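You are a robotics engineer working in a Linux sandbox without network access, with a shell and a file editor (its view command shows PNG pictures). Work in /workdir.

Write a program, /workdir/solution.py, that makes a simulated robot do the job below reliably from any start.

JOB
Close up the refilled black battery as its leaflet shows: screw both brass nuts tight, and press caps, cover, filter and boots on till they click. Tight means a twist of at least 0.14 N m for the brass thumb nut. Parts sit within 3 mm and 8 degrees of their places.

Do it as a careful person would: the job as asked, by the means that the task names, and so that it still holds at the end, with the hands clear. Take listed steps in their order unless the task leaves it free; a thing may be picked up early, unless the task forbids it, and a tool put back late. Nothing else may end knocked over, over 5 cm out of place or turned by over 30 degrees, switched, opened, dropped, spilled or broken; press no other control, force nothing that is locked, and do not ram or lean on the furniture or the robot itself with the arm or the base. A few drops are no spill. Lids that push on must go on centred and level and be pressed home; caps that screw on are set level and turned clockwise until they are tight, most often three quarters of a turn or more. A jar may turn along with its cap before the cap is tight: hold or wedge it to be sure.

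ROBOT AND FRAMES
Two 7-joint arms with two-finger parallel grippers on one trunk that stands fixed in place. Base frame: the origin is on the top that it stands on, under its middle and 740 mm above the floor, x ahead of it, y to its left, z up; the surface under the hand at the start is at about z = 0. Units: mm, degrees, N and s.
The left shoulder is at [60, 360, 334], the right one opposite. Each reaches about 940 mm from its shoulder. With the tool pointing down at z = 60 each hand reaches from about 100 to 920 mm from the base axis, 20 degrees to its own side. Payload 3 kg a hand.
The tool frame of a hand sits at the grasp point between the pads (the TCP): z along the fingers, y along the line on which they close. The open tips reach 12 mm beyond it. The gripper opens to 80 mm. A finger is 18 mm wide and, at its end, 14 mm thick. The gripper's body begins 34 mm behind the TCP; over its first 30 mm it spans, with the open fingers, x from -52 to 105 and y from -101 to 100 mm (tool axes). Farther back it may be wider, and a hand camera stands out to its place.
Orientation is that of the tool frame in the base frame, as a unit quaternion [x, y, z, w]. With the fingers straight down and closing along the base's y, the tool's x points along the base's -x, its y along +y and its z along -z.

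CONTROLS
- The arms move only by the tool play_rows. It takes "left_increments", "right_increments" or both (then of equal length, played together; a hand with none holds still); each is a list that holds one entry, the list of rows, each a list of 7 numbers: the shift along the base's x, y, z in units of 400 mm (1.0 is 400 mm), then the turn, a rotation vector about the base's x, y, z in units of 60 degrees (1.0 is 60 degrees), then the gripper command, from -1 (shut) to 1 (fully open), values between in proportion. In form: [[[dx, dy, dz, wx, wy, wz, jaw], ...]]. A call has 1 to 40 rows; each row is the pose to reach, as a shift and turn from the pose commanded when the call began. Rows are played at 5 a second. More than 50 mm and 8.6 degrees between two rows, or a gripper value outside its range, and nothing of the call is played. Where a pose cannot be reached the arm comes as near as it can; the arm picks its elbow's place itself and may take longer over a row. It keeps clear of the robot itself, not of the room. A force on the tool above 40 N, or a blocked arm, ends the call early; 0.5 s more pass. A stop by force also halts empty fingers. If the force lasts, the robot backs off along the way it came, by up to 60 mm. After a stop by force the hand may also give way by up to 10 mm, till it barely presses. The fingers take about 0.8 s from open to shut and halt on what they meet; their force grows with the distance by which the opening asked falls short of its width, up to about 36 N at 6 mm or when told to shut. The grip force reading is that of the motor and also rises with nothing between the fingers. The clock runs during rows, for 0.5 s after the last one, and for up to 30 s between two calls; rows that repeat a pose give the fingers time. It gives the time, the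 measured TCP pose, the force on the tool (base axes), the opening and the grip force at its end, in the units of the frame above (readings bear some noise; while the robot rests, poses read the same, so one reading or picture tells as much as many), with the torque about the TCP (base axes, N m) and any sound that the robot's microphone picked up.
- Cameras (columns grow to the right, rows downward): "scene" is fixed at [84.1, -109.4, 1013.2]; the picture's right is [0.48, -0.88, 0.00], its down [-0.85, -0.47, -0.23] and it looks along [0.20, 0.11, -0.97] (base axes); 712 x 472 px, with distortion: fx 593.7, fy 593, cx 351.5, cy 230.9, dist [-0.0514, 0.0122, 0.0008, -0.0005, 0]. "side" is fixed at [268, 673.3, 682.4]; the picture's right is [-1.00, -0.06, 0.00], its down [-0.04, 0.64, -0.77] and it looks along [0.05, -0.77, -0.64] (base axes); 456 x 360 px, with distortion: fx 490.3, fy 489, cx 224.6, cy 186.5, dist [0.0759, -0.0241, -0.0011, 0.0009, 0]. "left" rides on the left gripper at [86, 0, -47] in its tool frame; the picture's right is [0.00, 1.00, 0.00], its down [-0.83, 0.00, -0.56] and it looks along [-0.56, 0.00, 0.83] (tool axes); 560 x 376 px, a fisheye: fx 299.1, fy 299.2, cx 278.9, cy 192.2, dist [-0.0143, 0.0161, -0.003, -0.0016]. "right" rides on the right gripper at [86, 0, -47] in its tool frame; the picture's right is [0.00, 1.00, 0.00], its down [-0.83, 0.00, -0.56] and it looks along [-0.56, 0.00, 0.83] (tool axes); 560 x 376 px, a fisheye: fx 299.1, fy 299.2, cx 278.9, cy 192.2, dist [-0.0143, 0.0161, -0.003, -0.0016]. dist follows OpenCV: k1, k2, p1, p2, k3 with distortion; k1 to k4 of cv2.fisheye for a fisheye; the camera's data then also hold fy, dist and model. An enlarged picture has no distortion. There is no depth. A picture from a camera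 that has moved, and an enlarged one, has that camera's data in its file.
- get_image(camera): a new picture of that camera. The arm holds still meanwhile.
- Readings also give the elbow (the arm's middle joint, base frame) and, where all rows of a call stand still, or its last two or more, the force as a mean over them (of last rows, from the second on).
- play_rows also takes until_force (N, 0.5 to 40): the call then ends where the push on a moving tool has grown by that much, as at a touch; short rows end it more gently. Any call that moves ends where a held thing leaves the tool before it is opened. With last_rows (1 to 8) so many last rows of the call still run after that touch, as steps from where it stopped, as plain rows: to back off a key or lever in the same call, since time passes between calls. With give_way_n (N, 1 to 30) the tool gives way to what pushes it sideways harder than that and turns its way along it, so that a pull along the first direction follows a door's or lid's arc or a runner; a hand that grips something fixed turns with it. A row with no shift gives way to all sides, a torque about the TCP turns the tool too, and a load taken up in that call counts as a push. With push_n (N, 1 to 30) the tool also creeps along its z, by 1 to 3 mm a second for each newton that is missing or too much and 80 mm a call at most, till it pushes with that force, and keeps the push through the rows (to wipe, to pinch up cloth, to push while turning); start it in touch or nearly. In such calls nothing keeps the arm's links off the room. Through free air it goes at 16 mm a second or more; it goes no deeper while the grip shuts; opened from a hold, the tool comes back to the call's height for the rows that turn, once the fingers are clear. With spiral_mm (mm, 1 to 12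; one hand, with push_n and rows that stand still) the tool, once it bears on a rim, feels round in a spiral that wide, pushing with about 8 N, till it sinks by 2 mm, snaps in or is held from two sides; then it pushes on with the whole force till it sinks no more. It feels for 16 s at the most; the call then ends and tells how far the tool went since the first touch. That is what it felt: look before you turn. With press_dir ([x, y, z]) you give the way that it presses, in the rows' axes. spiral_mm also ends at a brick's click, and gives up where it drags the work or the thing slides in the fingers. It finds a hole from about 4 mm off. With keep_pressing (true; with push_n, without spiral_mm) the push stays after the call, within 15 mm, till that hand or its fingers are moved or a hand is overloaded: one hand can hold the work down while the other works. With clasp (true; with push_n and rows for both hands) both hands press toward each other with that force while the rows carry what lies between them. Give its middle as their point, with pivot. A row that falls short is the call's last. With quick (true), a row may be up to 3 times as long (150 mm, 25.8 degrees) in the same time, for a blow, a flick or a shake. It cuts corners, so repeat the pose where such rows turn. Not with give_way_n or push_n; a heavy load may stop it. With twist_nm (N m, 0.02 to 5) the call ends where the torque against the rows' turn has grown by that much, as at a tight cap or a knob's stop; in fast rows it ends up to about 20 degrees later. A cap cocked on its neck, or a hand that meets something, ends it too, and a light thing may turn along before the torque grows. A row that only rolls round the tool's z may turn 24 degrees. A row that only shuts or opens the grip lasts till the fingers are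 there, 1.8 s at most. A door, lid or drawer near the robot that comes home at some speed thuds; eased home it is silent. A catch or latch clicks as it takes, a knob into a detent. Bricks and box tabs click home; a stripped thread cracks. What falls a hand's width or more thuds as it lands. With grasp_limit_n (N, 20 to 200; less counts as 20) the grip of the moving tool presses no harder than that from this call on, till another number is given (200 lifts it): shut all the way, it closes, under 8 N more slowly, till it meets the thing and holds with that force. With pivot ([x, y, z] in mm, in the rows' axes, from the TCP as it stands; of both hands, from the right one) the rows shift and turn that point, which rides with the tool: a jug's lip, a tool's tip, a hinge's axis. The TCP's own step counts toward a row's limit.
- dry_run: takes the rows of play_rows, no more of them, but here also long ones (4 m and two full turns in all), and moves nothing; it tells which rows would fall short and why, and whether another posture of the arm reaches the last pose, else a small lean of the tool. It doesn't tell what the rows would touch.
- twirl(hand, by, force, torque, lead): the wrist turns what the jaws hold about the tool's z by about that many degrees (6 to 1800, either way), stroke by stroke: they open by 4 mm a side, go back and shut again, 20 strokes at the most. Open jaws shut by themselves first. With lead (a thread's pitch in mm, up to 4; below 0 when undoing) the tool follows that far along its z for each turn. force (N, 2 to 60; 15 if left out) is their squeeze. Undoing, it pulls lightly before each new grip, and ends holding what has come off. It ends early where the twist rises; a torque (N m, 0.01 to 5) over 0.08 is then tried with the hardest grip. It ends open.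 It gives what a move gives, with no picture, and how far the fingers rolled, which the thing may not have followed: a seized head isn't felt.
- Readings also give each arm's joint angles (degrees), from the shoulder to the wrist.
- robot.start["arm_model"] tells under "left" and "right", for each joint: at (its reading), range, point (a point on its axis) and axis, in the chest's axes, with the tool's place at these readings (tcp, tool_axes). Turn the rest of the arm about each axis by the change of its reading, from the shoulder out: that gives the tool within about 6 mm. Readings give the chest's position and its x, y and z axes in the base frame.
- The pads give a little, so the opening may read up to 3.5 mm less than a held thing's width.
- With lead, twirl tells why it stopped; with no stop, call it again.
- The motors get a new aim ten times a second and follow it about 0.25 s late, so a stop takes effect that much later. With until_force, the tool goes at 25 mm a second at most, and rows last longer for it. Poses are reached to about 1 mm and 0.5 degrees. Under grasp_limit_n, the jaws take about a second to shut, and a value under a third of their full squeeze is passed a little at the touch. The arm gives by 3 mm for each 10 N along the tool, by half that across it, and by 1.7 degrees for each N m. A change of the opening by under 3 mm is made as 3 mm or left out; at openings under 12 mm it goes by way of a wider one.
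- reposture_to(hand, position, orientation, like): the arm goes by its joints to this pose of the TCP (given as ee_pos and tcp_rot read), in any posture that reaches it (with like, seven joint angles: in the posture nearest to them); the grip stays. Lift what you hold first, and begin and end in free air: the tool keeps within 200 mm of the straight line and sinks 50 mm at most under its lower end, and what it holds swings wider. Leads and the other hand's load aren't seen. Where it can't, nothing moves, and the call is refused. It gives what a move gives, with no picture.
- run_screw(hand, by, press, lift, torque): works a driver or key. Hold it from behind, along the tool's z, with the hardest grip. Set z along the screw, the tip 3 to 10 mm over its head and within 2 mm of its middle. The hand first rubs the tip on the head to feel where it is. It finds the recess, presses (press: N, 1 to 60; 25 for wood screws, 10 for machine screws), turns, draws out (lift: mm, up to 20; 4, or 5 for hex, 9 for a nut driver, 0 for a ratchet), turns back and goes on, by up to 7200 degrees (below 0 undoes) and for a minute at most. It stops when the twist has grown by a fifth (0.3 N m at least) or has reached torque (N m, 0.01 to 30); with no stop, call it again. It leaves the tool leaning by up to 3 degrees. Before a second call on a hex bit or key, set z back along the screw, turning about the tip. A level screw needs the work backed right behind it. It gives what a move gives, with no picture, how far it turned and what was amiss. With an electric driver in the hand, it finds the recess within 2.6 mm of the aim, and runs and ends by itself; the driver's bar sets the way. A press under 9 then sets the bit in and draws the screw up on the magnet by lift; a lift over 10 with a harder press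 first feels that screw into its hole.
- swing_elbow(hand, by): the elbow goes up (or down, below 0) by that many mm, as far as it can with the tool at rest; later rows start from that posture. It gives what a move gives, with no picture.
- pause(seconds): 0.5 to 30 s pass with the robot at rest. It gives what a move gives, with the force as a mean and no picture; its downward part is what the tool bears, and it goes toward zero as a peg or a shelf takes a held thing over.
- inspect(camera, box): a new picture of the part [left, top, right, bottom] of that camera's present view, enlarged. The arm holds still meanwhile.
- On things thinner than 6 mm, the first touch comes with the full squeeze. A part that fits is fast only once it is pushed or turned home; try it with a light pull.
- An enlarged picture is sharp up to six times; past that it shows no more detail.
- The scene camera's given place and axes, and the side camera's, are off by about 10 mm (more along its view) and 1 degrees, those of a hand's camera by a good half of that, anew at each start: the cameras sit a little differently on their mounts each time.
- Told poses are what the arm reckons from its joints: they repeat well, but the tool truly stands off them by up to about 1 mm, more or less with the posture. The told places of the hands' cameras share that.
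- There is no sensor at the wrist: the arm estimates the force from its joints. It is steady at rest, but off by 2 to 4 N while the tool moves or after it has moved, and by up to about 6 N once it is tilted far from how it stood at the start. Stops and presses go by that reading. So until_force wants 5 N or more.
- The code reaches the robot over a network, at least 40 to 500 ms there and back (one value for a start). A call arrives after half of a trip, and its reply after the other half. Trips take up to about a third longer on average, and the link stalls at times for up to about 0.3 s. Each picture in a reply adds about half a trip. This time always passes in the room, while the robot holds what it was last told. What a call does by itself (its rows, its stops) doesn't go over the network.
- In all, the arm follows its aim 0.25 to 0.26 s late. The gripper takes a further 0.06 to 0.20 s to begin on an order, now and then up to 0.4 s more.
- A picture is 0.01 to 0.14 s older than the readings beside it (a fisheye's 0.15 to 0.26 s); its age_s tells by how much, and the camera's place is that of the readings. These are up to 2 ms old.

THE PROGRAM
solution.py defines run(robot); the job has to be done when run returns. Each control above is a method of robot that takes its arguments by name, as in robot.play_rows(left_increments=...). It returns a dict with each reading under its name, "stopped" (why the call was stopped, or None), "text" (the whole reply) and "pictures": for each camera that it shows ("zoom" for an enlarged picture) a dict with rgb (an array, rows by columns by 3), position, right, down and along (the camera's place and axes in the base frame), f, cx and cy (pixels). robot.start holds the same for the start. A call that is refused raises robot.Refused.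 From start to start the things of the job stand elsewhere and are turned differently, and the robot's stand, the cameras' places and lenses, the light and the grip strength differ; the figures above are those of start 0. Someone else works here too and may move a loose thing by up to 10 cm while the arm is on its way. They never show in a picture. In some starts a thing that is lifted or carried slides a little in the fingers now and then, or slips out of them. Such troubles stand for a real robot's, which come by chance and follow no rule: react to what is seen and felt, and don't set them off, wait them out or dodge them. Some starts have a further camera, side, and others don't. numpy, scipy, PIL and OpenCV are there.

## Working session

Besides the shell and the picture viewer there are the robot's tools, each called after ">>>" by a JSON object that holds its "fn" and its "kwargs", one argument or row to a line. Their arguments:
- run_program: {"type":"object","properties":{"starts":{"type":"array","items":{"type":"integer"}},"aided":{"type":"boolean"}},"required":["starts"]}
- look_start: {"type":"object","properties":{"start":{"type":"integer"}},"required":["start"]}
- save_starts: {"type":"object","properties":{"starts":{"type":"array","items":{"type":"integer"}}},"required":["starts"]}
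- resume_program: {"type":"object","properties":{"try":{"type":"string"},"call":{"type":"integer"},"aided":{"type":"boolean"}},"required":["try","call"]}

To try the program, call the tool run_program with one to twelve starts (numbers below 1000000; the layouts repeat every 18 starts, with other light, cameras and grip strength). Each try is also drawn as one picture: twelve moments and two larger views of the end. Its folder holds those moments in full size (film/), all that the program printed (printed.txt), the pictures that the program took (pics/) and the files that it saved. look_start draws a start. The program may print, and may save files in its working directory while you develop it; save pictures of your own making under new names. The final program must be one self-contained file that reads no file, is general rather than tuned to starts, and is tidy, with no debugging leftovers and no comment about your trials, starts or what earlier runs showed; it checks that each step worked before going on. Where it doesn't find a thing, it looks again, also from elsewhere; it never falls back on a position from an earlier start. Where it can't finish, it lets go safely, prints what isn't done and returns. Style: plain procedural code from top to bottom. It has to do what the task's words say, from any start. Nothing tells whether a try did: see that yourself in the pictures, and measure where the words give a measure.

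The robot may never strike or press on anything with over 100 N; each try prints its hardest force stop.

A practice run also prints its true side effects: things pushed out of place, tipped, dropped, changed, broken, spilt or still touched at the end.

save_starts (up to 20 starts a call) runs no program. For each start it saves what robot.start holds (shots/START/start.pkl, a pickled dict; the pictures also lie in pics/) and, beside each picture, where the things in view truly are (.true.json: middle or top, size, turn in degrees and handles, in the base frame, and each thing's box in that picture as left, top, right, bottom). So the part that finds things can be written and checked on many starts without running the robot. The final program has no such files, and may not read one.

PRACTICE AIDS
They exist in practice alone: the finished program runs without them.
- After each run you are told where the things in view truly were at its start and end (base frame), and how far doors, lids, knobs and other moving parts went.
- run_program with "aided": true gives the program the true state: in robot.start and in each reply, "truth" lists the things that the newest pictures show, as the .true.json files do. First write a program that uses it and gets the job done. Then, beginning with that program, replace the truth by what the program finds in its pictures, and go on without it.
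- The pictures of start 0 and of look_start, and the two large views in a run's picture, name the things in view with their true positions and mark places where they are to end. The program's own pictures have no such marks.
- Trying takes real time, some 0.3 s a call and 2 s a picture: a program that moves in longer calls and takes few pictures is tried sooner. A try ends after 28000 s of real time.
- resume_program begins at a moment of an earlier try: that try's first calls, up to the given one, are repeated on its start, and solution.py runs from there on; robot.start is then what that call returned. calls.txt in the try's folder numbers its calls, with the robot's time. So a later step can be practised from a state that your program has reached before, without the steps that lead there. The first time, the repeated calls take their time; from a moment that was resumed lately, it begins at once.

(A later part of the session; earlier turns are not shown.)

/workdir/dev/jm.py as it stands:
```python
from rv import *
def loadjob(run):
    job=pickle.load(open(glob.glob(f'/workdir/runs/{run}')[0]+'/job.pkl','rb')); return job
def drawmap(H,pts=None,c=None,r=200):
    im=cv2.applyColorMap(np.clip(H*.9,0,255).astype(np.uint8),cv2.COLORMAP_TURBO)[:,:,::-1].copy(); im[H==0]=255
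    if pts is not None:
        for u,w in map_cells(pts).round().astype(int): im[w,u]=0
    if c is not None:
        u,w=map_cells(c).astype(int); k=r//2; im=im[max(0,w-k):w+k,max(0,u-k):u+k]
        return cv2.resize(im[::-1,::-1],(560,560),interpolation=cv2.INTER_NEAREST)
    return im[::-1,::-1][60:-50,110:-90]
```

>>> {"fn": "run_program", "kwargs": {
  "starts": [171,172,173,174,175,176,177,178,179,180,181,182]
}}

```text
start 171: the program ran to its end; ended at 1197 s after 695 calls; force stops 1, the hardest at 50 N; side effects: none; picture: runs/054_start171/film.png
truly, at the start (base frame, mm): refilled battery middle [269.0, -34.0, 58.0], turned 5.0 degrees; terminal spacer middle [204.0, 49.0, 5.0], turned -171.0 degrees; terminal spacer middle [132.0, -101.0, 5.0], turned 10.0 degrees; rubber valve cap middle [204.0, 264.0, 6.0], turned 127.0 degrees; rubber valve cap middle [264.0, 326.0, 6.0], turned 94.0 degrees; rubber valve cap middle [262.0, 208.0, 6.0], turned 41.0 degrees; rubber valve cap middle [385.0, 139.0, 6.0], turned -31.0 degrees; rubber valve cap middle [72.0, 130.0, 6.0], turned -116.0 degrees; rubber valve cap middle [393.0, 69.0, 6.0], turned 40.0 degrees; long valve cover middle [421.0, 251.0, 7.0], turned -77.0 degrees; white vent filter middle [439.0, -20.0, 9.0], turned -23.0 degrees; brass thumb nut middle [268.0, 77.0, 6.0], turned -2.0 degrees; brass thumb nut middle [181.0, 206.0, 6.0], turned 0.0 degrees; red terminal boot middle [309.0, 185.0, 15.0], turned 67.0 degrees; black terminal boot middle [128.0, 4.0, 15.0], turned 84.0 degrees; leaflet middle [601.0, 17.0, 133.0], turned -86.0 degrees
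truly, at the end (base frame, mm): refilled battery middle [269.0, -33.0, 58.0], turned 6.0 degrees; terminal spacer middle [327.0, 3.0, 98.0], turned 56.0 degrees; terminal spacer middle [206.0, -10.0, 98.0], turned -163.0 degrees; rubber valve cap middle [330.0, -46.0, 86.0], turned 9.0 degrees; rubber valve cap middle [306.0, -48.0, 86.0], turned -18.0 degrees; rubber valve cap middle [236.0, -55.0, 86.0], turned 105.0 degrees; rubber valve cap middle [213.0, -58.0, 86.0], turned 54.0 degrees; rubber valve cap middle [283.0, -51.0, 86.0], turned 135.0 degrees; rubber valve cap middle [259.0, -53.0, 86.0], turned 46.0 degrees; long valve cover middle [271.0, -52.0, 87.0], turned 6.0 degrees; white vent filter middle [266.0, -2.0, 95.0], turned 22.0 degrees; brass thumb nut middle [327.0, 3.0, 108.0], turned -69.0 degrees; brass thumb nut middle [205.0, -9.0, 108.0], turned -13.0 degrees; red terminal boot middle [205.0, -9.0, 105.0], turned 103.0 degrees; black terminal boot middle [327.0, 3.0, 105.0], turned 153.0 degrees
The battery is closed up.

start 172: the program ran to its end; ended at 1205 s after 730 calls; force stops 1, the hardest at 44 N; side effects: none; picture: runs/054_start172/film.png
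truly, at the start (base frame, mm): refilled battery middle [271.0, -16.0, 58.0], turned -93.0 degrees; terminal spacer middle [362.0, -16.0, 5.0], turned -106.0 degrees; terminal spacer middle [389.0, -154.0, 5.0], turned 120.0 degrees; rubber valve cap middle [283.0, -156.0, 6.0], turned -17.0 degrees; rubber valve cap middle [451.0, -34.0, 6.0], turned -140.0 degrees; rubber valve cap middle [313.0, 228.0, 6.0], turned 4.0 degrees; rubber valve cap middle [166.0, 78.0, 6.0], turned -13.0 degrees; rubber valve cap middle [177.0, -6.0, 6.0], turned -89.0 degrees; rubber valve cap middle [49.0, 149.0, 6.0], turned -163.0 degrees; long valve cover middle [429.0, 80.0, 7.0], turned 107.0 degrees; white vent filter middle [228.0, -161.0, 9.0], turned -29.0 degrees; brass thumb nut middle [88.0, -108.0, 6.0], turned 137.0 degrees; brass thumb nut middle [376.0, -56.0, 6.0], turned -180.0 degrees; red terminal boot middle [253.0, -251.0, 15.0], turned 173.0 degrees; black terminal boot middle [451.0, -142.0, 15.0], turned -139.0 degrees; leaflet middle [591.0, 0.0, 133.0], turned -88.0 degrees
truly, at the end (base frame, mm): refilled battery middle [270.0, -16.0, 58.0], turned -95.0 degrees; terminal spacer middle [295.0, -80.0, 98.0], turned -86.0 degrees; terminal spacer middle [306.0, 42.0, 98.0], turned 118.0 degrees; rubber valve cap middle [249.0, -50.0, 86.0], turned -20.0 degrees; rubber valve cap middle [252.0, -3.0, 86.0], turned -71.0 degrees; rubber valve cap middle [256.0, 44.0, 86.0], turned -31.0 degrees; rubber valve cap middle [251.0, -27.0, 86.0], turned 62.0 degrees; rubber valve cap middle [247.0, -73.0, 86.0], turned -140.0 degrees; rubber valve cap middle [254.0, 20.0, 86.0], turned 159.0 degrees; long valve cover middle [252.0, -15.0, 87.0], turned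 85.0 degrees; white vent filter middle [301.0, -19.0, 95.0], turned 48.0 degrees; brass thumb nut middle [295.0, -80.0, 108.0], turned 139.0 degrees; brass thumb nut middle [305.0, 42.0, 108.0], turned -125.0 degrees; red terminal boot middle [305.0, 42.0, 105.0], turned -170.0 degrees; black terminal boot middle [295.0, -80.0, 105.0], turned 167.0 degrees
The battery is closed up.

start 173: the program ran to its end; ended at 1923 s after 1013 calls; force stops 1, the hardest at 40 N; side effects: none; picture: runs/054_start173/film.png
truly, at the start (base frame, mm): refilled battery middle [333.0, -64.0, 58.0], turned 178.0 degrees; terminal spacer middle [202.0, -110.0, 5.0], turned 178.0 degrees; terminal spacer middle [510.0, -245.0, 5.0], turned -74.0 degrees; rubber valve cap middle [261.0, -155.0, 6.0], turned 108.0 degrees; rubber valve cap middle [196.0, 9.0, 6.0], turned -175.0 degrees; rubber valve cap middle [119.0, -97.0, 6.0], turned -86.0 degrees; rubber valve cap middle [146.0, 253.0, 6.0], turned 98.0 degrees; rubber valve cap middle [220.0, 192.0, 6.0], turned 63.0 degrees; rubber valve cap middle [180.0, 145.0, 6.0], turned 6.0 degrees; long valve cover middle [394.0, 73.0, 7.0], turned -180.0 degrees; white vent filter middle [252.0, 145.0, 9.0], turned -164.0 degrees; brass thumb nut middle [265.0, 63.0, 6.0], turned -118.0 degrees; brass thumb nut middle [88.0, -45.0, 6.0], turned 69.0 degrees; red terminal boot middle [436.0, 137.0, 15.0], turned 43.0 degrees; black terminal boot middle [208.0, -155.0, 15.0], turned -147.0 degrees; plate pack middle [371.0, -316.0, 60.0], turned -90.0 degrees
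truly, at the end (base frame, mm): refilled battery middle [292.0, -64.0, 58.0], turned 179.0 degrees; terminal spacer middle [353.0, -96.0, 98.0], turned 101.0 degrees; terminal spacer middle [231.0, -92.0, 98.0], turned 106.0 degrees; rubber valve cap middle [257.0, -44.0, 86.0], turned -109.0 degrees; rubber valve cap middle [304.0, -45.0, 86.0], turned 178.0 degrees; rubber valve cap middle [281.0, -45.0, 86.0], turned -40.0 degrees; rubber valve cap middle [234.0, -44.0, 86.0], turned -162.0 degrees; rubber valve cap middle [351.0, -46.0, 86.0], turned -55.0 degrees; rubber valve cap middle [328.0, -45.0, 86.0], turned -115.0 degrees; long valve cover middle [292.0, -45.0, 87.0], turned 179.0 degrees; white vent filter middle [291.0, -95.0, 95.0], turned -179.0 degrees; brass thumb nut middle [352.0, -95.0, 108.0], turned -98.0 degrees; brass thumb nut middle [230.0, -93.0, 108.0], turned -122.0 degrees; red terminal boot middle [352.0, -95.0, 105.0], turned 30.0 degrees; black terminal boot middle [230.0, -93.0, 105.0], turned 49.0 degrees
cap: the cap is no longer where it was seen
nut: the nut slipped out of the fingers
nut: the nut slipped out of the fingers
nut: the nut rests otherwise than it seemed from afar
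nut: the hand met something on its way down
nut: the hand met something on its way down
nut: the hand met something on its way down
nut: the hand met something on its way down
nut: the hand met something on its way down
nut: the nut rests otherwise than it seemed from afar
nut: the nut slipped out of the fingers
The battery is closed up.

start 174: the program ran to its end; ended at 1359 s after 721 calls; force stops 0; side effects: none; picture: runs/054_start174/film.png
truly, at the start (base frame, mm): refilled battery middle [296.0, -20.0, 58.0], turned -92.0 degrees; terminal spacer middle [217.0, 36.0, 5.0], turned -63.0 degrees; terminal spacer middle [245.0, -139.0, 5.0], turned -81.0 degrees; rubber valve cap middle [371.0, 47.0, 6.0], turned 111.0 degrees; rubber valve cap middle [464.0, -14.0, 6.0], turned 165.0 degrees; rubber valve cap middle [214.0, -55.0, 6.0], turned -36.0 degrees; rubber valve cap middle [445.0, 79.0, 6.0], turned -21.0 degrees; rubber valve cap middle [311.0, 268.0, 6.0], turned -144.0 degrees; rubber valve cap middle [212.0, 261.0, 6.0], turned -29.0 degrees; long valve cover middle [293.0, 168.0, 7.0], turned -135.0 degrees; white vent filter middle [446.0, -203.0, 9.0], turned 153.0 degrees; brass thumb nut middle [372.0, -9.0, 6.0], turned -65.0 degrees; brass thumb nut middle [426.0, -21.0, 6.0], turned 35.0 degrees; red terminal boot middle [412.0, 162.0, 15.0], turned 41.0 degrees; black terminal boot middle [182.0, 139.0, 15.0], turned 38.0 degrees; leaflet middle [600.0, -103.0, 133.0], turned -94.0 degrees
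truly, at the end (base frame, mm): refilled battery middle [297.0, -20.0, 58.0], turned -92.0 degrees; terminal spacer middle [325.0, -82.0, 98.0], turned -49.0 degrees; terminal spacer middle [329.0, 40.0, 98.0], turned -86.0 degrees; rubber valve cap middle [277.0, -55.0, 86.0], turned 163.0 degrees; rubber valve cap middle [279.0, 16.0, 86.0], turned -115.0 degrees; rubber valve cap middle [276.0, -78.0, 86.0], turned -106.0 degrees; rubber valve cap middle [280.0, 39.0, 86.0], turned 77.0 degrees; rubber valve cap middle [278.0, -31.0, 86.0], turned -137.0 degrees; rubber valve cap middle [279.0, -8.0, 86.0], turned -132.0 degrees; long valve cover middle [278.0, -19.0, 87.0], turned -92.0 degrees; white vent filter middle [328.0, -21.0, 95.0], turned 130.0 degrees; brass thumb nut middle [329.0, 40.0, 108.0], turned -62.0 degrees; red terminal boot middle [329.0, 40.0, 105.0], turned 18.0 degrees; black terminal boot middle [325.0, -82.0, 105.0], turned 28.0 degrees
The battery is closed up.

start 175: the program ran to its end; ended at 1900 s after 960 calls; force stops 0; side effects: none; picture: runs/054_start175/film.png
truly, at the start (base frame, mm): refilled battery middle [301.0, -123.0, 58.0], turned 8.0 degrees; terminal spacer middle [233.0, 101.0, 5.0], turned 28.0 degrees; terminal spacer middle [193.0, -184.0, 5.0], turned -56.0 degrees; rubber valve cap middle [237.0, 141.0, 6.0], turned -43.0 degrees; rubber valve cap middle [407.0, 138.0, 6.0], turned 178.0 degrees; rubber valve cap middle [143.0, 68.0, 6.0], turned 12.0 degrees; rubber valve cap middle [397.0, 179.0, 6.0], turned 169.0 degrees; rubber valve cap middle [278.0, 236.0, 6.0], turned -15.0 degrees; rubber valve cap middle [43.0, 75.0, 6.0], turned -73.0 degrees; long valve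 cover middle [385.0, 36.0, 7.0], turned -94.0 degrees; white vent filter middle [374.0, -254.0, 9.0], turned -80.0 degrees; brass thumb nut middle [424.0, -231.0, 6.0], turned 165.0 degrees; brass thumb nut middle [316.0, -246.0, 6.0], turned 141.0 degrees; red terminal boot middle [282.0, 36.0, 15.0], turned 128.0 degrees; black terminal boot middle [287.0, -39.0, 15.0], turned 81.0 degrees; plate pack middle [371.0, -316.0, 60.0], turned -90.0 degrees
truly, at the end (base frame, mm): refilled battery middle [294.0, -81.0, 58.0], turned 8.0 degrees; terminal spacer middle [350.0, -43.0, 98.0], turned 146.0 degrees; terminal spacer middle [229.0, -60.0, 98.0], turned -159.0 degrees; rubber valve cap middle [308.0, -98.0, 86.0], turned -70.0 degrees; rubber valve cap middle [262.0, -105.0, 86.0], turned 54.0 degrees; rubber valve cap middle [285.0, -101.0, 86.0], turned -48.0 degrees; rubber valve cap middle [238.0, -108.0, 86.0], turned 70.0 degrees; long valve cover middle [297.0, -100.0, 87.0], turned -172.0 degrees; white vent filter middle [290.0, -50.0, 95.0], turned -132.0 degrees; brass thumb nut middle [229.0, -60.0, 108.0], turned -48.0 degrees; brass thumb nut middle [350.0, -43.0, 108.0], turned -151.0 degrees; red terminal boot middle [282.0, 36.0, 15.0], turned 128.0 degrees; black terminal boot middle [454.0, -83.0, 13.0], turned -84.0 degrees
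cap: the cap slipped out of the fingers
cap: the cap slipped out of the fingers
black boot: the black boot slipped out of the fingers
black boot: no hand can get at the black boot
black boot: no hand can get at the black boot
black boot: no hand can get at the black boot
black boot: no hand can get at the black boot
black boot: no hand can get at the black boot
black boot: no hand can get at the black boot
black boot: no hand can get at the black boot
black boot: no hand can get at the black boot
black boot: no hand can get at the black boot
black boot: no hand can get at the black boot
black boot: no hand can get at the black boot
black boot: no hand can get at the black boot
black boot: no hand can get at the black boot
Not done: black boot, red boot

start 176: the program ran to its end; ended at 1175 s after 668 calls; force stops 0; side effects: none; picture: runs/054_start176/film.png
truly, at the start (base frame, mm): refilled battery middle [298.0, -20.0, 58.0], turned -90.0 degrees; terminal spacer middle [219.0, 86.0, 5.0], turned 131.0 degrees; terminal spacer middle [399.0, -194.0, 5.0], turned -58.0 degrees; rubber valve cap middle [269.0, 164.0, 6.0], turned 148.0 degrees; rubber valve cap middle [236.0, 239.0, 6.0], turned -2.0 degrees; rubber valve cap middle [408.0, 25.0, 6.0], turned 53.0 degrees; rubber valve cap middle [218.0, 131.0, 6.0], turned -122.0 degrees; rubber valve cap middle [249.0, -143.0, 6.0], turned -48.0 degrees; rubber valve cap middle [435.0, 171.0, 6.0], turned 19.0 degrees; long valve cover middle [365.0, 205.0, 7.0], turned 77.0 degrees; white vent filter middle [168.0, -90.0, 9.0], turned 133.0 degrees; brass thumb nut middle [385.0, 99.0, 6.0], turned -145.0 degrees; brass thumb nut middle [189.0, -175.0, 6.0], turned 137.0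 degrees; red terminal boot middle [295.0, -180.0, 15.0], turned 78.0 degrees; black terminal boot middle [418.0, -137.0, 15.0], turned -4.0 degrees; leaflet middle [582.0, 510.0, 133.0], turned -90.0 degrees
truly, at the end (base frame, mm): refilled battery middle [298.0, -20.0, 58.0], turned -90.0 degrees; terminal spacer middle [328.0, -81.0, 98.0], turned 133.0 degrees; terminal spacer middle [328.0, 42.0, 98.0], turned -57.0 degrees; rubber valve cap middle [279.0, -31.0, 86.0], turned 178.0 degrees; rubber valve cap middle [279.0, -8.0, 86.0], turned -13.0 degrees; rubber valve cap middle [279.0, 16.0, 86.0], turned 104.0 degrees; rubber valve cap middle [279.0, -78.0, 86.0], turned 55.0 degrees; rubber valve cap middle [279.0, -55.0, 86.0], turned 12.0 degrees; rubber valve cap middle [279.0, 39.0, 86.0], turned -23.0 degrees; long valve cover middle [279.0, -20.0, 87.0], turned 90.0 degrees; white vent filter middle [329.0, -20.0, 95.0], turned 126.0 degrees; brass thumb nut middle [328.0, 41.0, 108.0], turned -153.0 degrees; brass thumb nut middle [328.0, -81.0, 108.0], turned 152.0 degrees; red terminal boot middle [328.0, 41.0, 105.0], turned 158.0 degrees; black terminal boot middle [328.0, -81.0, 105.0], turned 78.0 degrees
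cap: the cap is no longer where it was seen
cap: the cap slipped out of the fingers
The battery is closed up.

start 177: the program ran to its end; ended at 1700 s after 864 calls; force stops 0; side effects: none; picture: runs/054_start177/film.png
truly, at the start (base frame, mm): refilled battery middle [136.0, 115.0, 58.0], turned 16.0 degrees; terminal spacer middle [421.0, -192.0, 5.0], turned -91.0 degrees; terminal spacer middle [238.0, -321.0, 5.0], turned -45.0 degrees; rubber valve cap middle [474.0, -46.0, 6.0], turned 66.0 degrees; rubber valve cap middle [245.0, -265.0, 6.0], turned -5.0 degrees; rubber valve cap middle [465.0, -162.0, 6.0], turned -15.0 degrees; rubber valve cap middle [379.0, -232.0, 6.0], turned -168.0 degrees; rubber valve cap middle [273.0, 85.0, 6.0], turned 23.0 degrees; rubber valve cap middle [180.0, 6.0, 6.0], turned -149.0 degrees; long valve cover middle [374.0, 131.0, 7.0], turned -64.0 degrees; white vent filter middle [255.0, -127.0, 9.0], turned 49.0 degrees; brass thumb nut middle [88.0, -97.0, 6.0], turned -127.0 degrees; brass thumb nut middle [310.0, -332.0, 6.0], turned 37.0 degrees; red terminal boot middle [355.0, -53.0, 15.0], turned 12.0 degrees; black terminal boot middle [425.0, -233.0, 15.0], turned -139.0 degrees; leaflet middle [623.0, -54.0, 133.0], turned -87.0 degrees
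truly, at the end (base frame, mm): refilled battery middle [137.0, 115.0, 58.0], turned 16.0 degrees; terminal spacer middle [69.0, 127.0, 98.0], turned -3.0 degrees; terminal spacer middle [187.0, 160.0, 98.0], turned -58.0 degrees; rubber valve cap middle [130.0, 93.0, 86.0], turned 64.0 degrees; rubber valve cap middle [198.0, 113.0, 86.0], turned -75.0 degrees; rubber valve cap middle [108.0, 87.0, 86.0], turned 158.0 degrees; rubber valve cap middle [176.0, 106.0, 86.0], turned -176.0 degrees; rubber valve cap middle [153.0, 100.0, 86.0], turned 93.0 degrees; rubber valve cap middle [85.0, 81.0, 86.0], turned -65.0 degrees; long valve cover middle [142.0, 97.0, 87.0], turned 16.0 degrees; white vent filter middle [128.0, 145.0, 95.0], turned 69.0 degrees; brass thumb nut middle [70.0, 127.0, 108.0], turned -80.0 degrees; brass thumb nut middle [187.0, 160.0, 108.0], turned 23.0 degrees; red terminal boot middle [70.0, 127.0, 105.0], turned 12.0 degrees; black terminal boot middle [187.0, 160.0, 105.0], turned -123.0 degrees
cap: the cap rests otherwise than it seemed from afar
nut: the nut slipped out of the fingers
red boot: the red boot slipped out of the fingers
The battery is closed up.

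start 178: the program ran to its end; ended at 1512 s after 847 calls; force stops 1, the hardest at 40 N; side effects: none; picture: runs/054_start178/film.png
truly, at the start (base frame, mm): refilled battery middle [292.0, -64.0, 58.0], turned 90.0 degrees; terminal spacer middle [431.0, -211.0, 5.0], turned -168.0 degrees; terminal spacer middle [201.0, -139.0, 5.0], turned -178.0 degrees; rubber valve cap middle [91.0, 160.0, 6.0], turned -95.0 degrees; rubber valve cap middle [237.0, 158.0, 6.0], turned 160.0 degrees; rubber valve cap middle [178.0, 141.0, 6.0], turned 96.0 degrees; rubber valve cap middle [135.0, -106.0, 6.0], turned -124.0 degrees; rubber valve cap middle [179.0, -97.0, 6.0], turned -140.0 degrees; rubber valve cap middle [386.0, 85.0, 6.0], turned 159.0 degrees; long valve cover middle [441.0, 39.0, 7.0], turned 85.0 degrees; white vent filter middle [282.0, -276.0, 9.0], turned 63.0 degrees; brass thumb nut middle [80.0, -242.0, 6.0], turned -173.0 degrees; brass thumb nut middle [309.0, 42.0, 6.0], turned -103.0 degrees; red terminal boot middle [367.0, -183.0, 15.0], turned 121.0 degrees; black terminal boot middle [207.0, -200.0, 15.0], turned -40.0 degrees; leaflet middle [604.0, -95.0, 133.0], turned -89.0 degrees
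truly, at the end (base frame, mm): refilled battery middle [289.0, -62.0, 58.0], turned 91.0 degrees; terminal spacer middle [260.0, -124.0, 98.0], turned 92.0 degrees; terminal spacer middle [258.0, -2.0, 98.0], turned 91.0 degrees; rubber valve cap middle [308.0, -50.0, 86.0], turned -135.0 degrees; rubber valve cap middle [307.0, -3.0, 86.0], turned 130.0 degrees; rubber valve cap middle [307.0, -27.0, 86.0], turned 67.0 degrees; rubber valve cap middle [309.0, -121.0, 86.0], turned -78.0 degrees; rubber valve cap middle [308.0, -74.0, 86.0], turned 148.0 degrees; rubber valve cap middle [309.0, -97.0, 86.0], turned -122.0 degrees; long valve cover middle [308.0, -62.0, 87.0], turned 91.0 degrees; white vent filter middle [258.0, -63.0, 95.0], turned 43.0 degrees; brass thumb nut middle [258.0, -2.0, 108.0], turned 74.0 degrees; brass thumb nut middle [260.0, -124.0, 108.0], turned 33.0 degrees; red terminal boot middle [260.0, -124.0, 105.0], turned 101.0 degrees; black terminal boot middle [258.0, -2.0, 105.0], turned -60.0 degrees
cover: stopped in row 14 (left hand): the force on the tool passed its limit at 40 N (the readings are from after the stop); the commanded pose is now the measured one
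nut: the hand met something on its way down
The battery is closed up.

start 179: the program ran to its end; ended at 1371 s after 752 calls; force stops 0; side effects: none; picture: runs/054_start179/film.png
truly, at the start (base frame, mm): refilled battery middle [274.0, -56.0, 58.0], turned 98.0 degrees; terminal spacer middle [390.0, -122.0, 5.0], turned -24.0 degrees; terminal spacer middle [432.0, -242.0, 5.0], turned 137.0 degrees; rubber valve cap middle [168.0, 148.0, 6.0], turned 142.0 degrees; rubber valve cap middle [216.0, 96.0, 6.0], turned 134.0 degrees; rubber valve cap middle [267.0, 238.0, 6.0], turned 150.0 degrees; rubber valve cap middle [215.0, 225.0, 6.0], turned 6.0 degrees; rubber valve cap middle [148.0, 4.0, 6.0], turned 18.0 degrees; rubber valve cap middle [194.0, -144.0, 6.0], turned 137.0 degrees; long valve cover middle [370.0, 184.0, 7.0], turned -79.0 degrees; white vent filter middle [316.0, -250.0, 9.0], turned 79.0 degrees; brass thumb nut middle [366.0, -84.0, 6.0], turned -3.0 degrees; brass thumb nut middle [394.0, -238.0, 6.0], turned -174.0 degrees; red terminal boot middle [323.0, -202.0, 15.0], turned -145.0 degrees; black terminal boot middle [94.0, -46.0, 15.0], turned -138.0 degrees; leaflet middle [582.0, 510.0, 133.0], turned -90.0 degrees
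truly, at the end (base frame, mm): refilled battery middle [273.0, -56.0, 58.0], turned 98.0 degrees; terminal spacer middle [251.0, -121.0, 98.0], turned 89.0 degrees; terminal spacer middle [235.0, 1.0, 98.0], turned 70.0 degrees; rubber valve cap middle [290.0, -41.0, 86.0], turned 113.0 degrees; rubber valve cap middle [297.0, -88.0, 86.0], turned 156.0 degrees; rubber valve cap middle [293.0, -65.0, 86.0], turned 167.0 degrees; rubber valve cap middle [286.0, -18.0, 86.0], turned -10.0 degrees; rubber valve cap middle [300.0, -111.0, 86.0], turned -14.0 degrees; rubber valve cap middle [283.0, 5.0, 86.0], turned -11.0 degrees; long valve cover middle [292.0, -53.0, 87.0], turned -82.0 degrees; white vent filter middle [242.0, -60.0, 95.0], turned 45.0 degrees; brass thumb nut middle [234.0, 0.0, 108.0], turned -8.0 degrees; brass thumb nut middle [252.0, -120.0, 108.0], turned -168.0 degrees; red terminal boot middle [252.0, -120.0, 105.0], turned -151.0 degrees; black terminal boot middle [234.0, 0.0, 105.0], turned -145.0 degrees
black boot: the arm fell short of its aim
The battery is closed up.

start 180: the program ran to its end; ended at 2173 s after 1126 calls; force stops 0; side effects: none; picture: runs/054_start180/film.png
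truly, at the start (base frame, mm): refilled battery middle [305.0, 13.0, 58.0], turned 96.0 degrees; terminal spacer middle [248.0, -257.0, 5.0], turned -154.0 degrees; terminal spacer middle [325.0, -209.0, 5.0], turned -71.0 degrees; rubber valve cap middle [385.0, 208.0, 6.0], turned 132.0 degrees; rubber valve cap middle [204.0, 106.0, 6.0], turned -94.0 degrees; rubber valve cap middle [209.0, 1.0, 6.0], turned 18.0 degrees; rubber valve cap middle [216.0, 46.0, 6.0], turned 117.0 degrees; rubber valve cap middle [171.0, 117.0, 6.0], turned -31.0 degrees; rubber valve cap middle [159.0, 184.0, 6.0], turned -177.0 degrees; long valve cover middle [413.0, 69.0, 7.0], turned -100.0 degrees; white vent filter middle [110.0, 26.0, 9.0], turned -26.0 degrees; brass thumb nut middle [284.0, 141.0, 6.0], turned 70.0 degrees; brass thumb nut middle [359.0, -166.0, 6.0], turned -42.0 degrees; red terminal boot middle [171.0, 50.0, 15.0], turned 145.0 degrees; black terminal boot middle [349.0, -257.0, 15.0], turned -1.0 degrees; leaflet middle [589.0, -37.0, 133.0], turned -87.0 degrees
truly, at the end (base frame, mm): refilled battery middle [306.0, 14.0, 58.0], turned 96.0 degrees; terminal spacer middle [270.0, 71.0, 98.0], turned 90.0 degrees; terminal spacer middle [282.0, -50.0, 98.0], turned -82.0 degrees; rubber valve cap middle [328.0, -20.0, 86.0], turned 68.0 degrees; rubber valve cap middle [323.0, 27.0, 86.0], turned 171.0 degrees; rubber valve cap middle [321.0, 51.0, 86.0], turned 106.0 degrees; rubber valve cap middle [319.0, 74.0, 86.0], turned 81.0 degrees; rubber valve cap middle [326.0, 4.0, 86.0], turned -121.0 degrees; rubber valve cap middle [330.0, -43.0, 86.0], turned 157.0 degrees; long valve cover middle [325.0, 16.0, 87.0], turned -84.0 degrees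; white vent filter middle [275.0, 11.0, 95.0], turned 47.0 degrees; brass thumb nut middle [270.0, 71.0, 108.0], turned -52.0 degrees; brass thumb nut middle [282.0, -50.0, 108.0], turned -65.0 degrees; red terminal boot middle [282.0, -50.0, 105.0], turned -150.0 degrees; black terminal boot middle [270.0, 71.0, 105.0], turned 124.0 degrees
cap: the cap is no longer where it was seen
filter: the filter slipped out of the fingers
filter: the fingers did not close on the filter
filter: the fingers did not close on the filter
filter: the filter slipped out of the fingers
nut: the nut slipped out of the fingers
nut: the nut rests otherwise than it seemed from afar
The battery is closed up.

start 181: the program ran to its end; ended at 1422 s after 790 calls; force stops 0; side effects: none; picture: runs/054_start181/film.png
truly, at the start (base frame, mm): refilled battery middle [228.0, -80.0, 58.0], turned -85.0 degrees; terminal spacer middle [120.0, -168.0, 5.0], turned -69.0 degrees; terminal spacer middle [91.0, 0.0, 5.0], turned 20.0 degrees; rubber valve cap middle [198.0, 122.0, 6.0], turned -62.0 degrees; rubber valve cap middle [440.0, 117.0, 6.0], turned -37.0 degrees; rubber valve cap middle [307.0, -129.0, 6.0], turned 129.0 degrees; rubber valve cap middle [142.0, 131.0, 6.0], turned 157.0 degrees; rubber valve cap middle [309.0, -69.0, 6.0], turned 167.0 degrees; rubber valve cap middle [60.0, -56.0, 6.0], turned 155.0 degrees; long valve cover middle [319.0, 234.0, 7.0], turned -80.0 degrees; white vent filter middle [259.0, 57.0, 9.0], turned 147.0 degrees; brass thumb nut middle [141.0, -66.0, 6.0], turned 107.0 degrees; brass thumb nut middle [297.0, -205.0, 6.0], turned -123.0 degrees; red terminal boot middle [21.0, -100.0, 15.0], turned 156.0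 degrees; black terminal boot middle [334.0, -292.0, 15.0], turned 146.0 degrees; leaflet middle [555.0, -145.0, 133.0], turned -87.0 degrees
truly, at the end (base frame, mm): refilled battery middle [230.0, -79.0, 58.0], turned -85.0 degrees; terminal spacer middle [266.0, -137.0, 98.0], turned -37.0 degrees; terminal spacer middle [255.0, -15.0, 98.0], turned 17.0 degrees; rubber valve cap middle [208.0, -46.0, 86.0], turned -89.0 degrees; rubber valve cap middle [210.0, -69.0, 86.0], turned -57.0 degrees; rubber valve cap middle [217.0, -139.0, 86.0], turned -170.0 degrees; rubber valve cap middle [206.0, -22.0, 86.0], turned 128.0 degrees; rubber valve cap middle [212.0, -93.0, 86.0], turned 100.0 degrees; rubber valve cap middle [215.0, -116.0, 86.0], turned -105.0 degrees; long valve cover middle [211.0, -81.0, 87.0], turned -85.0 degrees; white vent filter middle [261.0, -76.0, 95.0], turned 131.0 degrees; brass thumb nut middle [266.0, -137.0, 108.0], turned 91.0 degrees; brass thumb nut middle [255.0, -16.0, 108.0], turned -164.0 degrees; red terminal boot middle [255.0, -16.0, 105.0], turned 98.0 degrees; black terminal boot middle [266.0, -137.0, 105.0], turned -153.0 degrees
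cap: the arm fell short of its aim
cap: the fingers did not close on the cap
nut: the nut slipped out of the fingers
The battery is closed up.

start 182: the program ran to its end; ended at 1234 s after 727 calls; force stops 0; side effects: none; picture: runs/054_start182/film.png
truly, at the start (base frame, mm): refilled battery middle [152.0, -78.0, 58.0], turned 154.0 degrees; terminal spacer middle [186.0, 66.0, 5.0], turned 163.0 degrees; terminal spacer middle [340.0, -122.0, 5.0], turned -28.0 degrees; rubber valve cap middle [245.0, 35.0, 6.0], turned 8.0 degrees; rubber valve cap middle [226.0, -178.0, 6.0], turned -71.0 degrees; rubber valve cap middle [369.0, -70.0, 6.0], turned 38.0 degrees; rubber valve cap middle [-3.0, -198.0, 6.0], turned 154.0 degrees; rubber valve cap middle [382.0, 16.0, 6.0], turned -52.0 degrees; rubber valve cap middle [355.0, -238.0, 6.0], turned -14.0 degrees; long valve cover middle [331.0, 77.0, 7.0], turned -90.0 degrees; white vent filter middle [186.0, -298.0, 9.0], turned -85.0 degrees; brass thumb nut middle [290.0, -259.0, 6.0], turned 98.0 degrees; brass thumb nut middle [158.0, -250.0, 6.0], turned -143.0 degrees; red terminal boot middle [243.0, -244.0, 15.0], turned 106.0 degrees; black terminal boot middle [375.0, -293.0, 15.0], turned 41.0 degrees; leaflet middle [553.0, -54.0, 133.0], turned -86.0 degrees
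truly, at the end (base frame, mm): refilled battery middle [152.0, -79.0, 58.0], turned 154.0 degrees; terminal spacer middle [85.0, -79.0, 98.0], turned 111.0 degrees; terminal spacer middle [194.0, -133.0, 98.0], turned -24.0 degrees; rubber valve cap middle [192.0, -78.0, 86.0], turned 89.0 degrees; rubber valve cap middle [108.0, -36.0, 86.0], turned -145.0 degrees; rubber valve cap middle [150.0, -57.0, 86.0], turned -67.0 degrees; rubber valve cap middle [129.0, -46.0, 86.0], turned 46.0 degrees; rubber valve cap middle [213.0, -88.0, 86.0], turned 66.0 degrees; long valve cover middle [161.0, -62.0, 87.0], turned -26.0 degrees; white vent filter middle [138.0, -107.0, 95.0], turned -93.0 degrees; brass thumb nut middle [194.0, -133.0, 108.0], turned 62.0 degrees; brass thumb nut middle [84.0, -79.0, 108.0], turned -163.0 degrees; red terminal boot middle [194.0, -133.0, 105.0], turned 160.0 degrees; black terminal boot middle [84.0, -79.0, 105.0], turned -17.0 degrees
cap: the cap is no longer where it was seen
filter: the arm fell short of its aim
nut: the arm fell short of its aim
The battery is closed up.
```

```bash
cd /workdir; n=$(grep -n "black boot slipped" runs/054_start175/trace.txt | head -1 | cut -d: -f1); sed -n "$((n-14)),$((n+14))p" runs/054_start175/trace.txt | cut -c1-170; cat dev/t3.py; cd dev; python3 t3.py "054_start175:black boot"
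```

```text
845 1562.0 travel<fetch  l [353.5, 40.3, 148.4] F [0.3, 1.2, 0.4] Tz 0.13 w 26.8 0.0  
846 1564.6 travel<fetch  l [354.3, 66.9, 96.1] F [-0.8, -0.5, 1.6] Tz 0.12 w 26.8 0.0  
  chose (0.0, 'left', [354.0, 67.0, 26.0, -90.0, 0.0], [-90, -10, 139, 153, 18, 21, -58])
847 1566.1 pick_up<fetch  l [354.3, 66.9, 96.1] F [-0.7, -0.5, 1.5] Tz 0.11 w 0.0 28.4  
848 1567.6 pick_up<fetch  l [354.3, 66.9, 96.0] F [-0.7, -0.5, 1.5] Tz 0.11 w 35.0 0.1  
  sight black boot [354.6  70.2] 0.68
850 1573.2 lower<pick_up  l [354.4, 69.8, 34.7] F [-0.4, 3.2, 0.9] Tz 0.11 w 35.0 0.0  
851 1574.9 lower<pick_up  l [354.3, 70.1, 26.3] F [-1.3, 1.9, 1.0] Tz -0.08 w 35.0 0.1  
  sight black boot [355.   71.3] 0.7
853 1576.5 pick_up<fetch  l [354.3, 69.9, 25.6] F [-1.1, 1.3, -0.1] Tz 0.07 w 22.7 2.9  
854 1578.1 pick_up<fetch  l [354.1, 70.2, 66.3] F [-0.5, 1.1, -0.3] Tz 0.1 w 22.9 2.7  
856 1581.2 travel<go_over_seat  l [353.5, 33.1, 94.0] F [-0.6, 2.8, -0.8] Tz 0.07 w 22.9 2.6  
857 1582.8 travel<go_over_seat  l [352.2, 12.0, 146.9] F [-0.1, 0.1, -0.7] Tz 0.31 w 22.0 0.1  heard: thud | stopped in row 5 (left hand): the held thing left the tool; t
858 1584.0 grips_something<check_hold  l [352.1, 12.0, 146.8] F [0.4, 0.0, -1.1] Tz 0.12 w 22.0 0.1  
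!! black boot: the black boot slipped out of the fingers
860 1585.5 recover  l [352.3, 12.1, 169.8] F [0.3, 1.1, -0.2] Tz 0.23 w 22.0 0.1  
862 1588.8 travel<look_down  l [379.4, -3.9, 292.2] F [-1.6, 1.2, -0.4] Tz 0.14 w 22.0 0.1  
863 1590.7 travel<look_down  l [389.6, -9.5, 332.4] F [1.7, 2.3, 0.0] Tz 0.28 w 22.0 0.1  
  chose (0.4, 'left', [389.0, -10.0, 333.0, -30.0, 34.0], [-76, -28, 110, 100, 26, 106, -3])
864 1592.4 look_down<look_again  l [389.6, -9.5, 332.4] F [1.6, 2.3, 0.0] Tz 0.28 w 80.1 0.0  
  battery [295.07 -80.71  -1.99   8.26] 0.98 150
  chose None
  chose None
868 1598.0 travel<look_down  l [323.9, -68.1, 331.3] F [1.5, 2.7, -0.3] Tz 0.24 w 80.1 0.0  
869 1600.3 travel<look_down  l [277.2, -110.1, 330.3] F [2.3, 1.8, 0.6] Tz 0.24 w 80.1 0.0  
870 1601.7 travel<look_down swing_elbow l [277.0, -110.4, 329.8] F [0.5, 2.8, 0.2] Tz 0.17 w 80.1 0.0 {'by': 150} left hand out of reach, approached as far as the arm can
  chose (0.5, 'left', [277.0, -110.0, 330.0, -40.0, 34.0], [-79, -22, 133, 96, 22, 104, 9])
  battery [294.16 -80.99  -2.94   8.2 ] 1.0 129
874 1606.0 travel<look_down  l [350.6, -88.7, 330.7] F [0.6, 0.6, -0.1] Tz 0.08 w 80.1 0.0  
from jm import *
ims=[]
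for a in sys.argv[1:]:
    run,kind=a.split(':'); job=loadjob(run); T=loose(job,kind)
    print(run,[(t['kind'],t['at'].round().tolist(),t.get('lean'),round(t.get('heading',0))) for t in T],fitters(job))
    t=T[0]; o=sorted(ways_to_take(job,[t]),key=lambda o:o[0]); print(len(o),[(round(c,1),h[0],s[1][3:].round().tolist()) for c,h,s,_ in o[:8]])
    H=height_map(job,[t]); c=map_cells(t['at']).astype(int); r=130
    H=np.pad(H,r)[c[1]:c[1]+2*r,c[0]:c[0]+2*r]
    im=cv2.applyColorMap(np.clip(H*1.2,0,255).astype(np.uint8),cv2.COLORMAP_TURBO)[...,::-1].copy(); cv2.circle(im,(r,r),4,(255,255,255),1)
    ims.append(np.ascontiguousarray(im[::-1,::-1]))
mont('/workdir/pics/m.png',ims,len(ims),1.0)
054_start175 [] ['left']Traceback (most recent call last):
  File "/workdir/dev/t3.py", line 6, in <module>
    t=T[0]; o=sorted(ways_to_take(job,[t]),key=lambda o:o[0]); print(len(o),[(round(c,1),h[0],s[1][3:].round().tolist()) for c,h,s,_ in o[:8]])
      ~^^^
IndexError: list index out of range
```

```bash
cd /workdir; sed -n 1,83p src/60_pick.py; sed -n 183,380p src/60_pick.py
```

```text
# ---------------------------------------------------------------- picking up and putting down

# How far above a part's foot the finger tips take it.
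TIP_LEVEL = {"cap": 2.8, "filter": 10.0, "spacer": 2.0, "nut": 2.5, "black boot": 14.0, "red boot": 14.0, "cover": 6.0}
SOFT_GRIP = {"cap": 12.3, "black boot": 22.0, "red boot": 22.0}  # openings that leave rubber parts round
TILTS = (0, 10, -10, 20, -18, -26, 30, 40, 48, 54)
# Where room is short the hand may stand aside (by a share of what the jaws can span) or back (mm) from a part.
CENTRED = ((0, 0),)
OFF_CENTRE = (*CENTRED, (-0.25, 0), (0.25, 0), (-0.5, 0), (0.5, 0), (-1, 0), (1, 0), (0, 5), (0, 10))
SHIFT = 42.0  # how far the battery may be pushed
TIPPING = (-26, 50)  # a fallen part is taken at the first tilt and let go at the second


def open_width(kind):
    return 2 * (COVER[1] if kind == "cover" else ROUND[kind][0]) + 9


def below_tcp(tilt):
    """How far the finger tips' lowest corner is below the TCP."""
    return TIP * np.cos(np.radians(tilt)) + 8 * abs(np.sin(np.radians(tilt)))


def lowest_level(tilt):
    """The level of the TCP at which the hand's body nearly touches the bench."""
    return 3.0 - np.min(BODY @ attitude([0, 0, 0, 0, tilt])[2])


def grip_stance(hand, thing, at, heading, tilt):
    """The stance in which the pads close on a thing at this place. A lying part is taken toward its top."""
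    kind, lean = thing["kind"], thing.get("lean", 0)
    z = (TIP_LEVEL[kind] if lean == 0 else min(TIP_LEVEL[kind] / 2, 4) + 0.7) + below_tcp(tilt)
    ahead = np.interp(abs(tilt), (0, 25, 48, 54), (0, 1.0, 3.0, 4.5)) * np.sign(tilt)
    if lean == 90 and tips_up(thing, heading, tilt):
        ahead = ROUND[kind][1] / 2 - TIP_LEVEL[kind] - 9.0
    x, y, _ = [at[0], at[1], 0] + turn("z", heading) @ (ahead, 0, 0)
    return np.array([x, y, max(z, lowest_level(tilt)), wrist_heading(hand, at, heading), tilt])


def upright_tilt(thing, heading, tilt):
    """The tilt of the hand at which a thing gripped like this would be upright."""
    lean = thing.get("lean", 0)
    return tilt + (-lean if lean == 90 and abs(wrap(heading - thing["heading"])) > 90 else lean)


def by_its_ends(thing, heading):
    return thing.get("lean") == 90 and abs(wrap(heading - thing["heading"], 180)) > 45


def tips_up(thing, heading, tilt):
    """Whether a fallen part, gripped like this, comes a quarter turn nearer to upright as the hand tilts over."""
    return tilt == TIPPING[0] and upright_tilt(thing, heading, tilt) > TIPPING[1] and not by_its_ends(thing, heading)


def grip_options(thing, maps, hands, tilts, offsets=CENTRED):
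    """Ways to take a thing: cost, hand, the stances above it and at it, and the thing.

    A hand that stands aside opens wider, and one finger draws the thing to the middle as it closes.
    """
    if thing["kind"] == "cover":
        along = turn("z", thing["heading"])[:2, 0]
        holds = [(thing["at"] + shift * along, thing["heading"] + half, abs(shift) / 8)
                 for shift in range(-36, 37, 9) for half in (0, 180)]
    elif thing.get("lean") == 90:
        skews = range(-20, 21, 10) if offsets == CENTRED else range(-45, 45, 5)
        holds = [(thing["at"], thing["heading"] + quarter + skew, abs(skew) / 3)
                 for quarter in (0, 90, 180, 270) for skew in skews]
    else:
        holds = [(thing["at"], heading, 0) for heading in range(0, 360, 6)]
    options, opening = [], open_width(thing["kind"])
    for share, back in offsets:
        aside = share * (80 - opening) / 2
        fingers = np.vstack([finger_points(width) for width in {opening, opening + 2 * abs(aside)}])
        for hand, tilt, (at, heading, cost) in itertools.product(hands, tilts, holds):
            stance = grip_stance(hand, thing, at + turn("z", heading)[:2, :2] @ (back, aside), heading, tilt)
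            cost += strain(hand, stance) + abs(tilt) / 8 + abs(aside) / 8
            if cost < 30:
                cost += crowding(maps, hand, stance, fingers) + 1.5 * back - 15 * tips_up(thing, heading, tilt)
                options.append((cost, hand, [raised(stance, 70), stance], thing))
    return [option for option in options if np.isfinite(option[0])]



def free_spots(job, hand, heights, keep_clear):
    """Spots on the bench with room around them, near the hand and within easy reach, each with its cost."""
    spots = lattice(range(160, 461, 15), job["middle"][1] + np.arange(-270, 271, 15))
    free, roomy = (sample(ndimage.distance_transform_edt(heights <= low) * CELL, map_cells(spots)) for low in (0, 35))
    here = stance_of(job, hand)
    costs = [apart(spot, here) / 100 + max(0, 55 - gap) / 4 + max(0, 120 - room) / 12
             + min(strain(other, np.array([*spot, 20, bearing(other, spot), 0])) for other in job["takers"])
             + sum(max(0, 50 - apart(spot, used)) / 10 for used in job["used spots"])
             + strain(hand, np.array([*spot, 20, bearing(hand, spot), 0])) / 2
             + (max(0, 160 - apart(spot, keep_clear)) / 5 if keep_clear is not None else 0)
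             if gap > 28 else np.inf for spot, gap, room in zip(spots, free, roomy)]
    return [(spots[index], costs[index]) for index in np.argsort(costs)[:80:2]]


def put_down(job, keep_clear=None):
    """Leave the held part on a free spot, from which it can be taken straight from above or tipped up further."""
    held = job["held"]
    hand, kind, lean = held["hand"], held["kind"], held["tilt"] - held["release"]
    length, width, height = thing_block(held)
    level = length * abs(np.sin(np.radians(lean))) + max(0, -height * np.cos(np.radians(lean)))
    heights = height_map(job)
    maps, fingers, here = padded_maps(heights), finger_points(open_width(kind)), stance_of(job, hand)
    options = []
    for (spot, cost), heading in itertools.product(free_spots(job, hand, heights, keep_clear), range(0, 360, 15)):
        stance = holding_stance(held, [*spot, level], wrist_heading(hand, spot, heading))
        stance[2] = max(stance[2], below_tcp(stance[4]) + 1.5, lowest_level(stance[4]))
        thing = {"kind": kind, "at": spot, "lean": abs(90 * round(lean / 90)), "score": 0.0,
                 "heading": heading + 180 * (lean < -45) + 90 * held["across"], "round": job["round"]}
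        cost += strain(hand, stance) + 2 * crowding(maps, hand, stance, fingers) + abs(stance[3] - here[3]) / 90
        if np.isfinite(cost) and not maps[5][footprint(spot, heading, length, width)].any():
            if thing["lean"] == 90:
                cost += min((option[0] for option in grip_options(thing, maps, HANDS, TIPPING[:1])), default=30)
            cost += np.mean(route(hand, here, raised(stance, 35), maps[18], fingers, 0), 0)[2] / 20
            options.append((cost, hand, [raised(stance, 35), stance], thing))
    chosen = go_first_reachable(job, options, 40)
    if not chosen:
        raise Setback(f"there is no free spot for the {kind}")
    _, _, (above, stance), thing = chosen
    job["used spots"].append(thing["at"])
    follow(job, hand, [raised(stance, 8)], 5.0, until_force=8)
    follow(job, hand, [stance], 0.8, until_force=6)
    if stance_of(job, hand)[2] > stance[2] + 15:
        raise Setback("the hand met something on its way down")
    let_go(job)
    stand(job, hand, 8)
    job["things"].append(thing)
    rise(job, hand, above[2] + 45)
    look_again(job, thing["at"])


def fitters(job):
    """The hands that can work on the battery with ease, or else the better one."""
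    def worst(hand):
        corners = on_battery(job["battery"], lattice((-60, 60), (-19, 30), [105]))
        return max(strain(hand, np.array([*corner, bearing(hand, corner), 0])) for corner in corners)

    return [hand for hand in HANDS if worst(hand) < 3] or [min(HANDS, key=worst)]


def slide_cover(job, cover):
    """Slide the cover, with the finger tips on its top, to where the hand has room to grip it."""
    heights = height_map(job, [cover])
    maps, fingers = padded_maps(heights), finger_points(40)
    outline = box_points((-COVER[0], COVER[0]), (-COVER[1], COVER[1]), (0.5, 1))
    moves = lattice(range(-160, 161, 20), range(-200, 201, 20), (0, -25, 25, -50, 50))
    options = []
    for move in sorted(moves, key=np.linalg.norm)[1:]:
        path = [*cover["at"], cover["heading"]] + move * np.linspace(0, 1, 12)[:, None]
        if any(overlap(maps[5], outline @ turn("z", heading).T + [x, y, 0]) > 0 for x, y, heading in path[:0:-1]):
            continue
        grips = grip_options({"kind": "cover", "at": path[-1, :2], "heading": path[-1, 2]}, maps, fitters(job), [0])
        for hand, quarter in itertools.product(HANDS, (-90, 90)) if grips else ():
            across = wrist_heading(hand, cover["at"], cover["heading"] + quarter) - cover["heading"]
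            stances = [np.array([x, y, COVER[2] + TIP, heading + across, 0]) for x, y, heading in path]
            cost = max(crowding(maps, hand, stance, fingers) + strain(hand, stance) for stance in stances)
            cost += np.linalg.norm(move) / 40 + 2 * min(grip[0] for grip in grips)
            if np.isfinite(cost):
                options.append((cost, hand, [raised(stances[0], 70), stances[0], stances[-1]]))
        if len(options) > 60:
            break
    chosen = go_first_reachable(job, options)
    if not chosen:
        return False
    _, hand, (above, start, end) = chosen
    set_jaw(job, hand, 40)
    lower(job, hand, raised(start, 4))
    follow(job, hand, [raised(start, -4)], 0.5, until_force=5)
    levels = stance_of(job, hand)[2] - np.linspace(0.5, 3, 6)
    follow(job, hand, [at_level(start, level) for level in levels] + [at_level(end, levels[-1])], 8.0)
    rise(job, hand, above[2])
    look_again(job, end)
    return True


def ways_to_take(job, things, hands=tuple(HANDS), tilts=TILTS, limit=np.inf, offsets=CENTRED):
    options = [grip_options(thing, padded_maps(height_map(job, [thing])), hands, tilts, offsets) for thing in things]
    return [option for option in itertools.chain(*options) if option[0] < limit]


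def move_part(job, options, keep_clear=None):
    """Take a part in one of the given ways and leave it on a better spot. Gives False if none is in reach."""
    for hand, opening in {hand: open_width(thing["kind"]) for _, hand, _, thing in options}.items():
        set_jaw(job, hand, opening)  # what is in reach depends on it
    chosen = go_first_reachable(job, options, 130)
    if chosen:
        pick_up(job, chosen)
        put_down(job, keep_clear)
    return bool(chosen)


def move_neighbour(job, thing):
    """Move a part away from the thing, if other parts are what keeps the hand from it."""
    def distance(other):
        return apart(other["at"], thing["at"])

    def free_without(others):
        return grip_options(thing, padded_maps(height_map(job, [thing, *others])), HANDS, TILTS, OFF_CENTRE)

    near = [other for other in job["things"] if other is not thing and other["kind"] and distance(other) < 230]
    blockers = ([other for other in near if free_without([other])] or near) if free_without(near) else []
    return any(move_part(job, ways_to_take(job, [other], offsets=OFF_CENTRE), thing["at"])
               for other in sorted(blockers, key=distance))


def push_battery(job, moved):
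    """Push the battery to a pose beside its own, with the finger tips low on a wall so that it does not tip."""
    pose, fingers, maps = job["battery"], finger_points(44), padded_maps(height_map(job))
    way = unit((moved - pose)[:3])
    wall = on_battery(pose, -way @ turn("z", pose[3]) * CASE)
    options = []
    for hand, tilt, level in itertools.product(HANDS, (30, 40, 20), (30, 40, 50)):
        heading = wrist_heading(hand, wall, np.degrees(np.arctan2(-way[1], -way[0])))
        touch = holding_stance({"foot": (9, 0, TIP), "release": tilt}, wall + level * UP, heading)
        start, end = touch - [*(8 * way), 0, 0], touch + [*((SHIFT + 4) * way), 0, 0]  # the tips are rounded
        cost = strain(hand, start) + crowding(maps, hand, start, fingers) + crowding(maps, hand, touch, fingers[:0])
        options.append((cost + level / 4, hand, [raised(start, 70), start, end]))
    chosen = go_first_reachable(job, options)
    if chosen:
        _, hand, (above, start, end) = chosen
        set_jaw(job, hand, 44)
        lower(job, hand, start)
        job.update({"shifted": True, "battery": moved, "lost near": moved[:2]})
        follow(job, hand, [end, end - [*(12 * way), 0, 0]], 2.0)
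        rise(job, hand, above[2])
        look_again(job, moved)
    return bool(chosen)


def shift_battery(job, thing):
    """Once, the battery may go a little aside to let a hand get at a part. Parts in its way are moved first."""
    pose, fixtures, plans = job["battery"], height_map({**job, "battery": None}, job["things"]), []
    parts = [other for other in job["things"] if other["kind"] and apart(other["at"], pose) < 220]
    for quarter in () if job["shifted"] else (0, 90, 180, 270):
        moved = pose + [*(SHIFT * turn("z", pose[3] + quarter)[:, 0]), 0]
        ground = footprint(moved, pose[3], CASE[0] + 6, CASE[1] + 6)
        after = {**job, "battery": moved}
        ways = ways_to_take(after, [thing], offsets=OFF_CENTRE)
        if ways and not fixtures[footprint(moved, pose[3], *HALO)].any():
            under = [footprint(part["at"], part.get("heading", 0), *thing_block(part)[:2])[ground].any()
                     for part in parts]
            cost = sum(5 if hit else min((option[0] for option in ways_to_take(after, [part])), default=40)
                       for part, hit in zip(parts, under))
            plans.append((cost + 100 / len(ways), moved, list(itertools.compress(parts, under))))
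    return any(move_part(job, ways_to_take(job, in_the_way), moved) if in_the_way else push_battery(job, moved)
               for _, moved, in_the_way in sorted(plans, key=lambda plan: plan[0]))


def fetch(job, kind, hands, tilt):
    """End up holding a part upright in one of the hands at this tilt. One fallen or hemmed in is moved first."""
    job["takers"] = hands
    for _ in range(9):
        things = search(job, lambda: loose(job, kind))
        if not things:
            raise Setback(f"no {kind} is to be seen")
        upright = [thing for thing in things if not thing.get("lean")]
        chosen = go_first_reachable(job, ways_to_take(job, upright, hands, [tilt], 14))
        if chosen:
            return pick_up(job, chosen)
        if not (move_part(job, ways_to_take(job, things, limit=11)) or study(job, things[0])
                or (kind == "cover" and slide_cover(job, things[0]))
                or move_part(job, ways_to_take(job, things, offsets=OFF_CENTRE))
                or move_neighbour(job, things[0]) or shift_battery(job, things[0])):
            forget(job, things[0])
            break
    job["unfit"] += [(hand, tilt) for hand in hands]
    raise Setback(f"no hand can get at the {kind}")
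```

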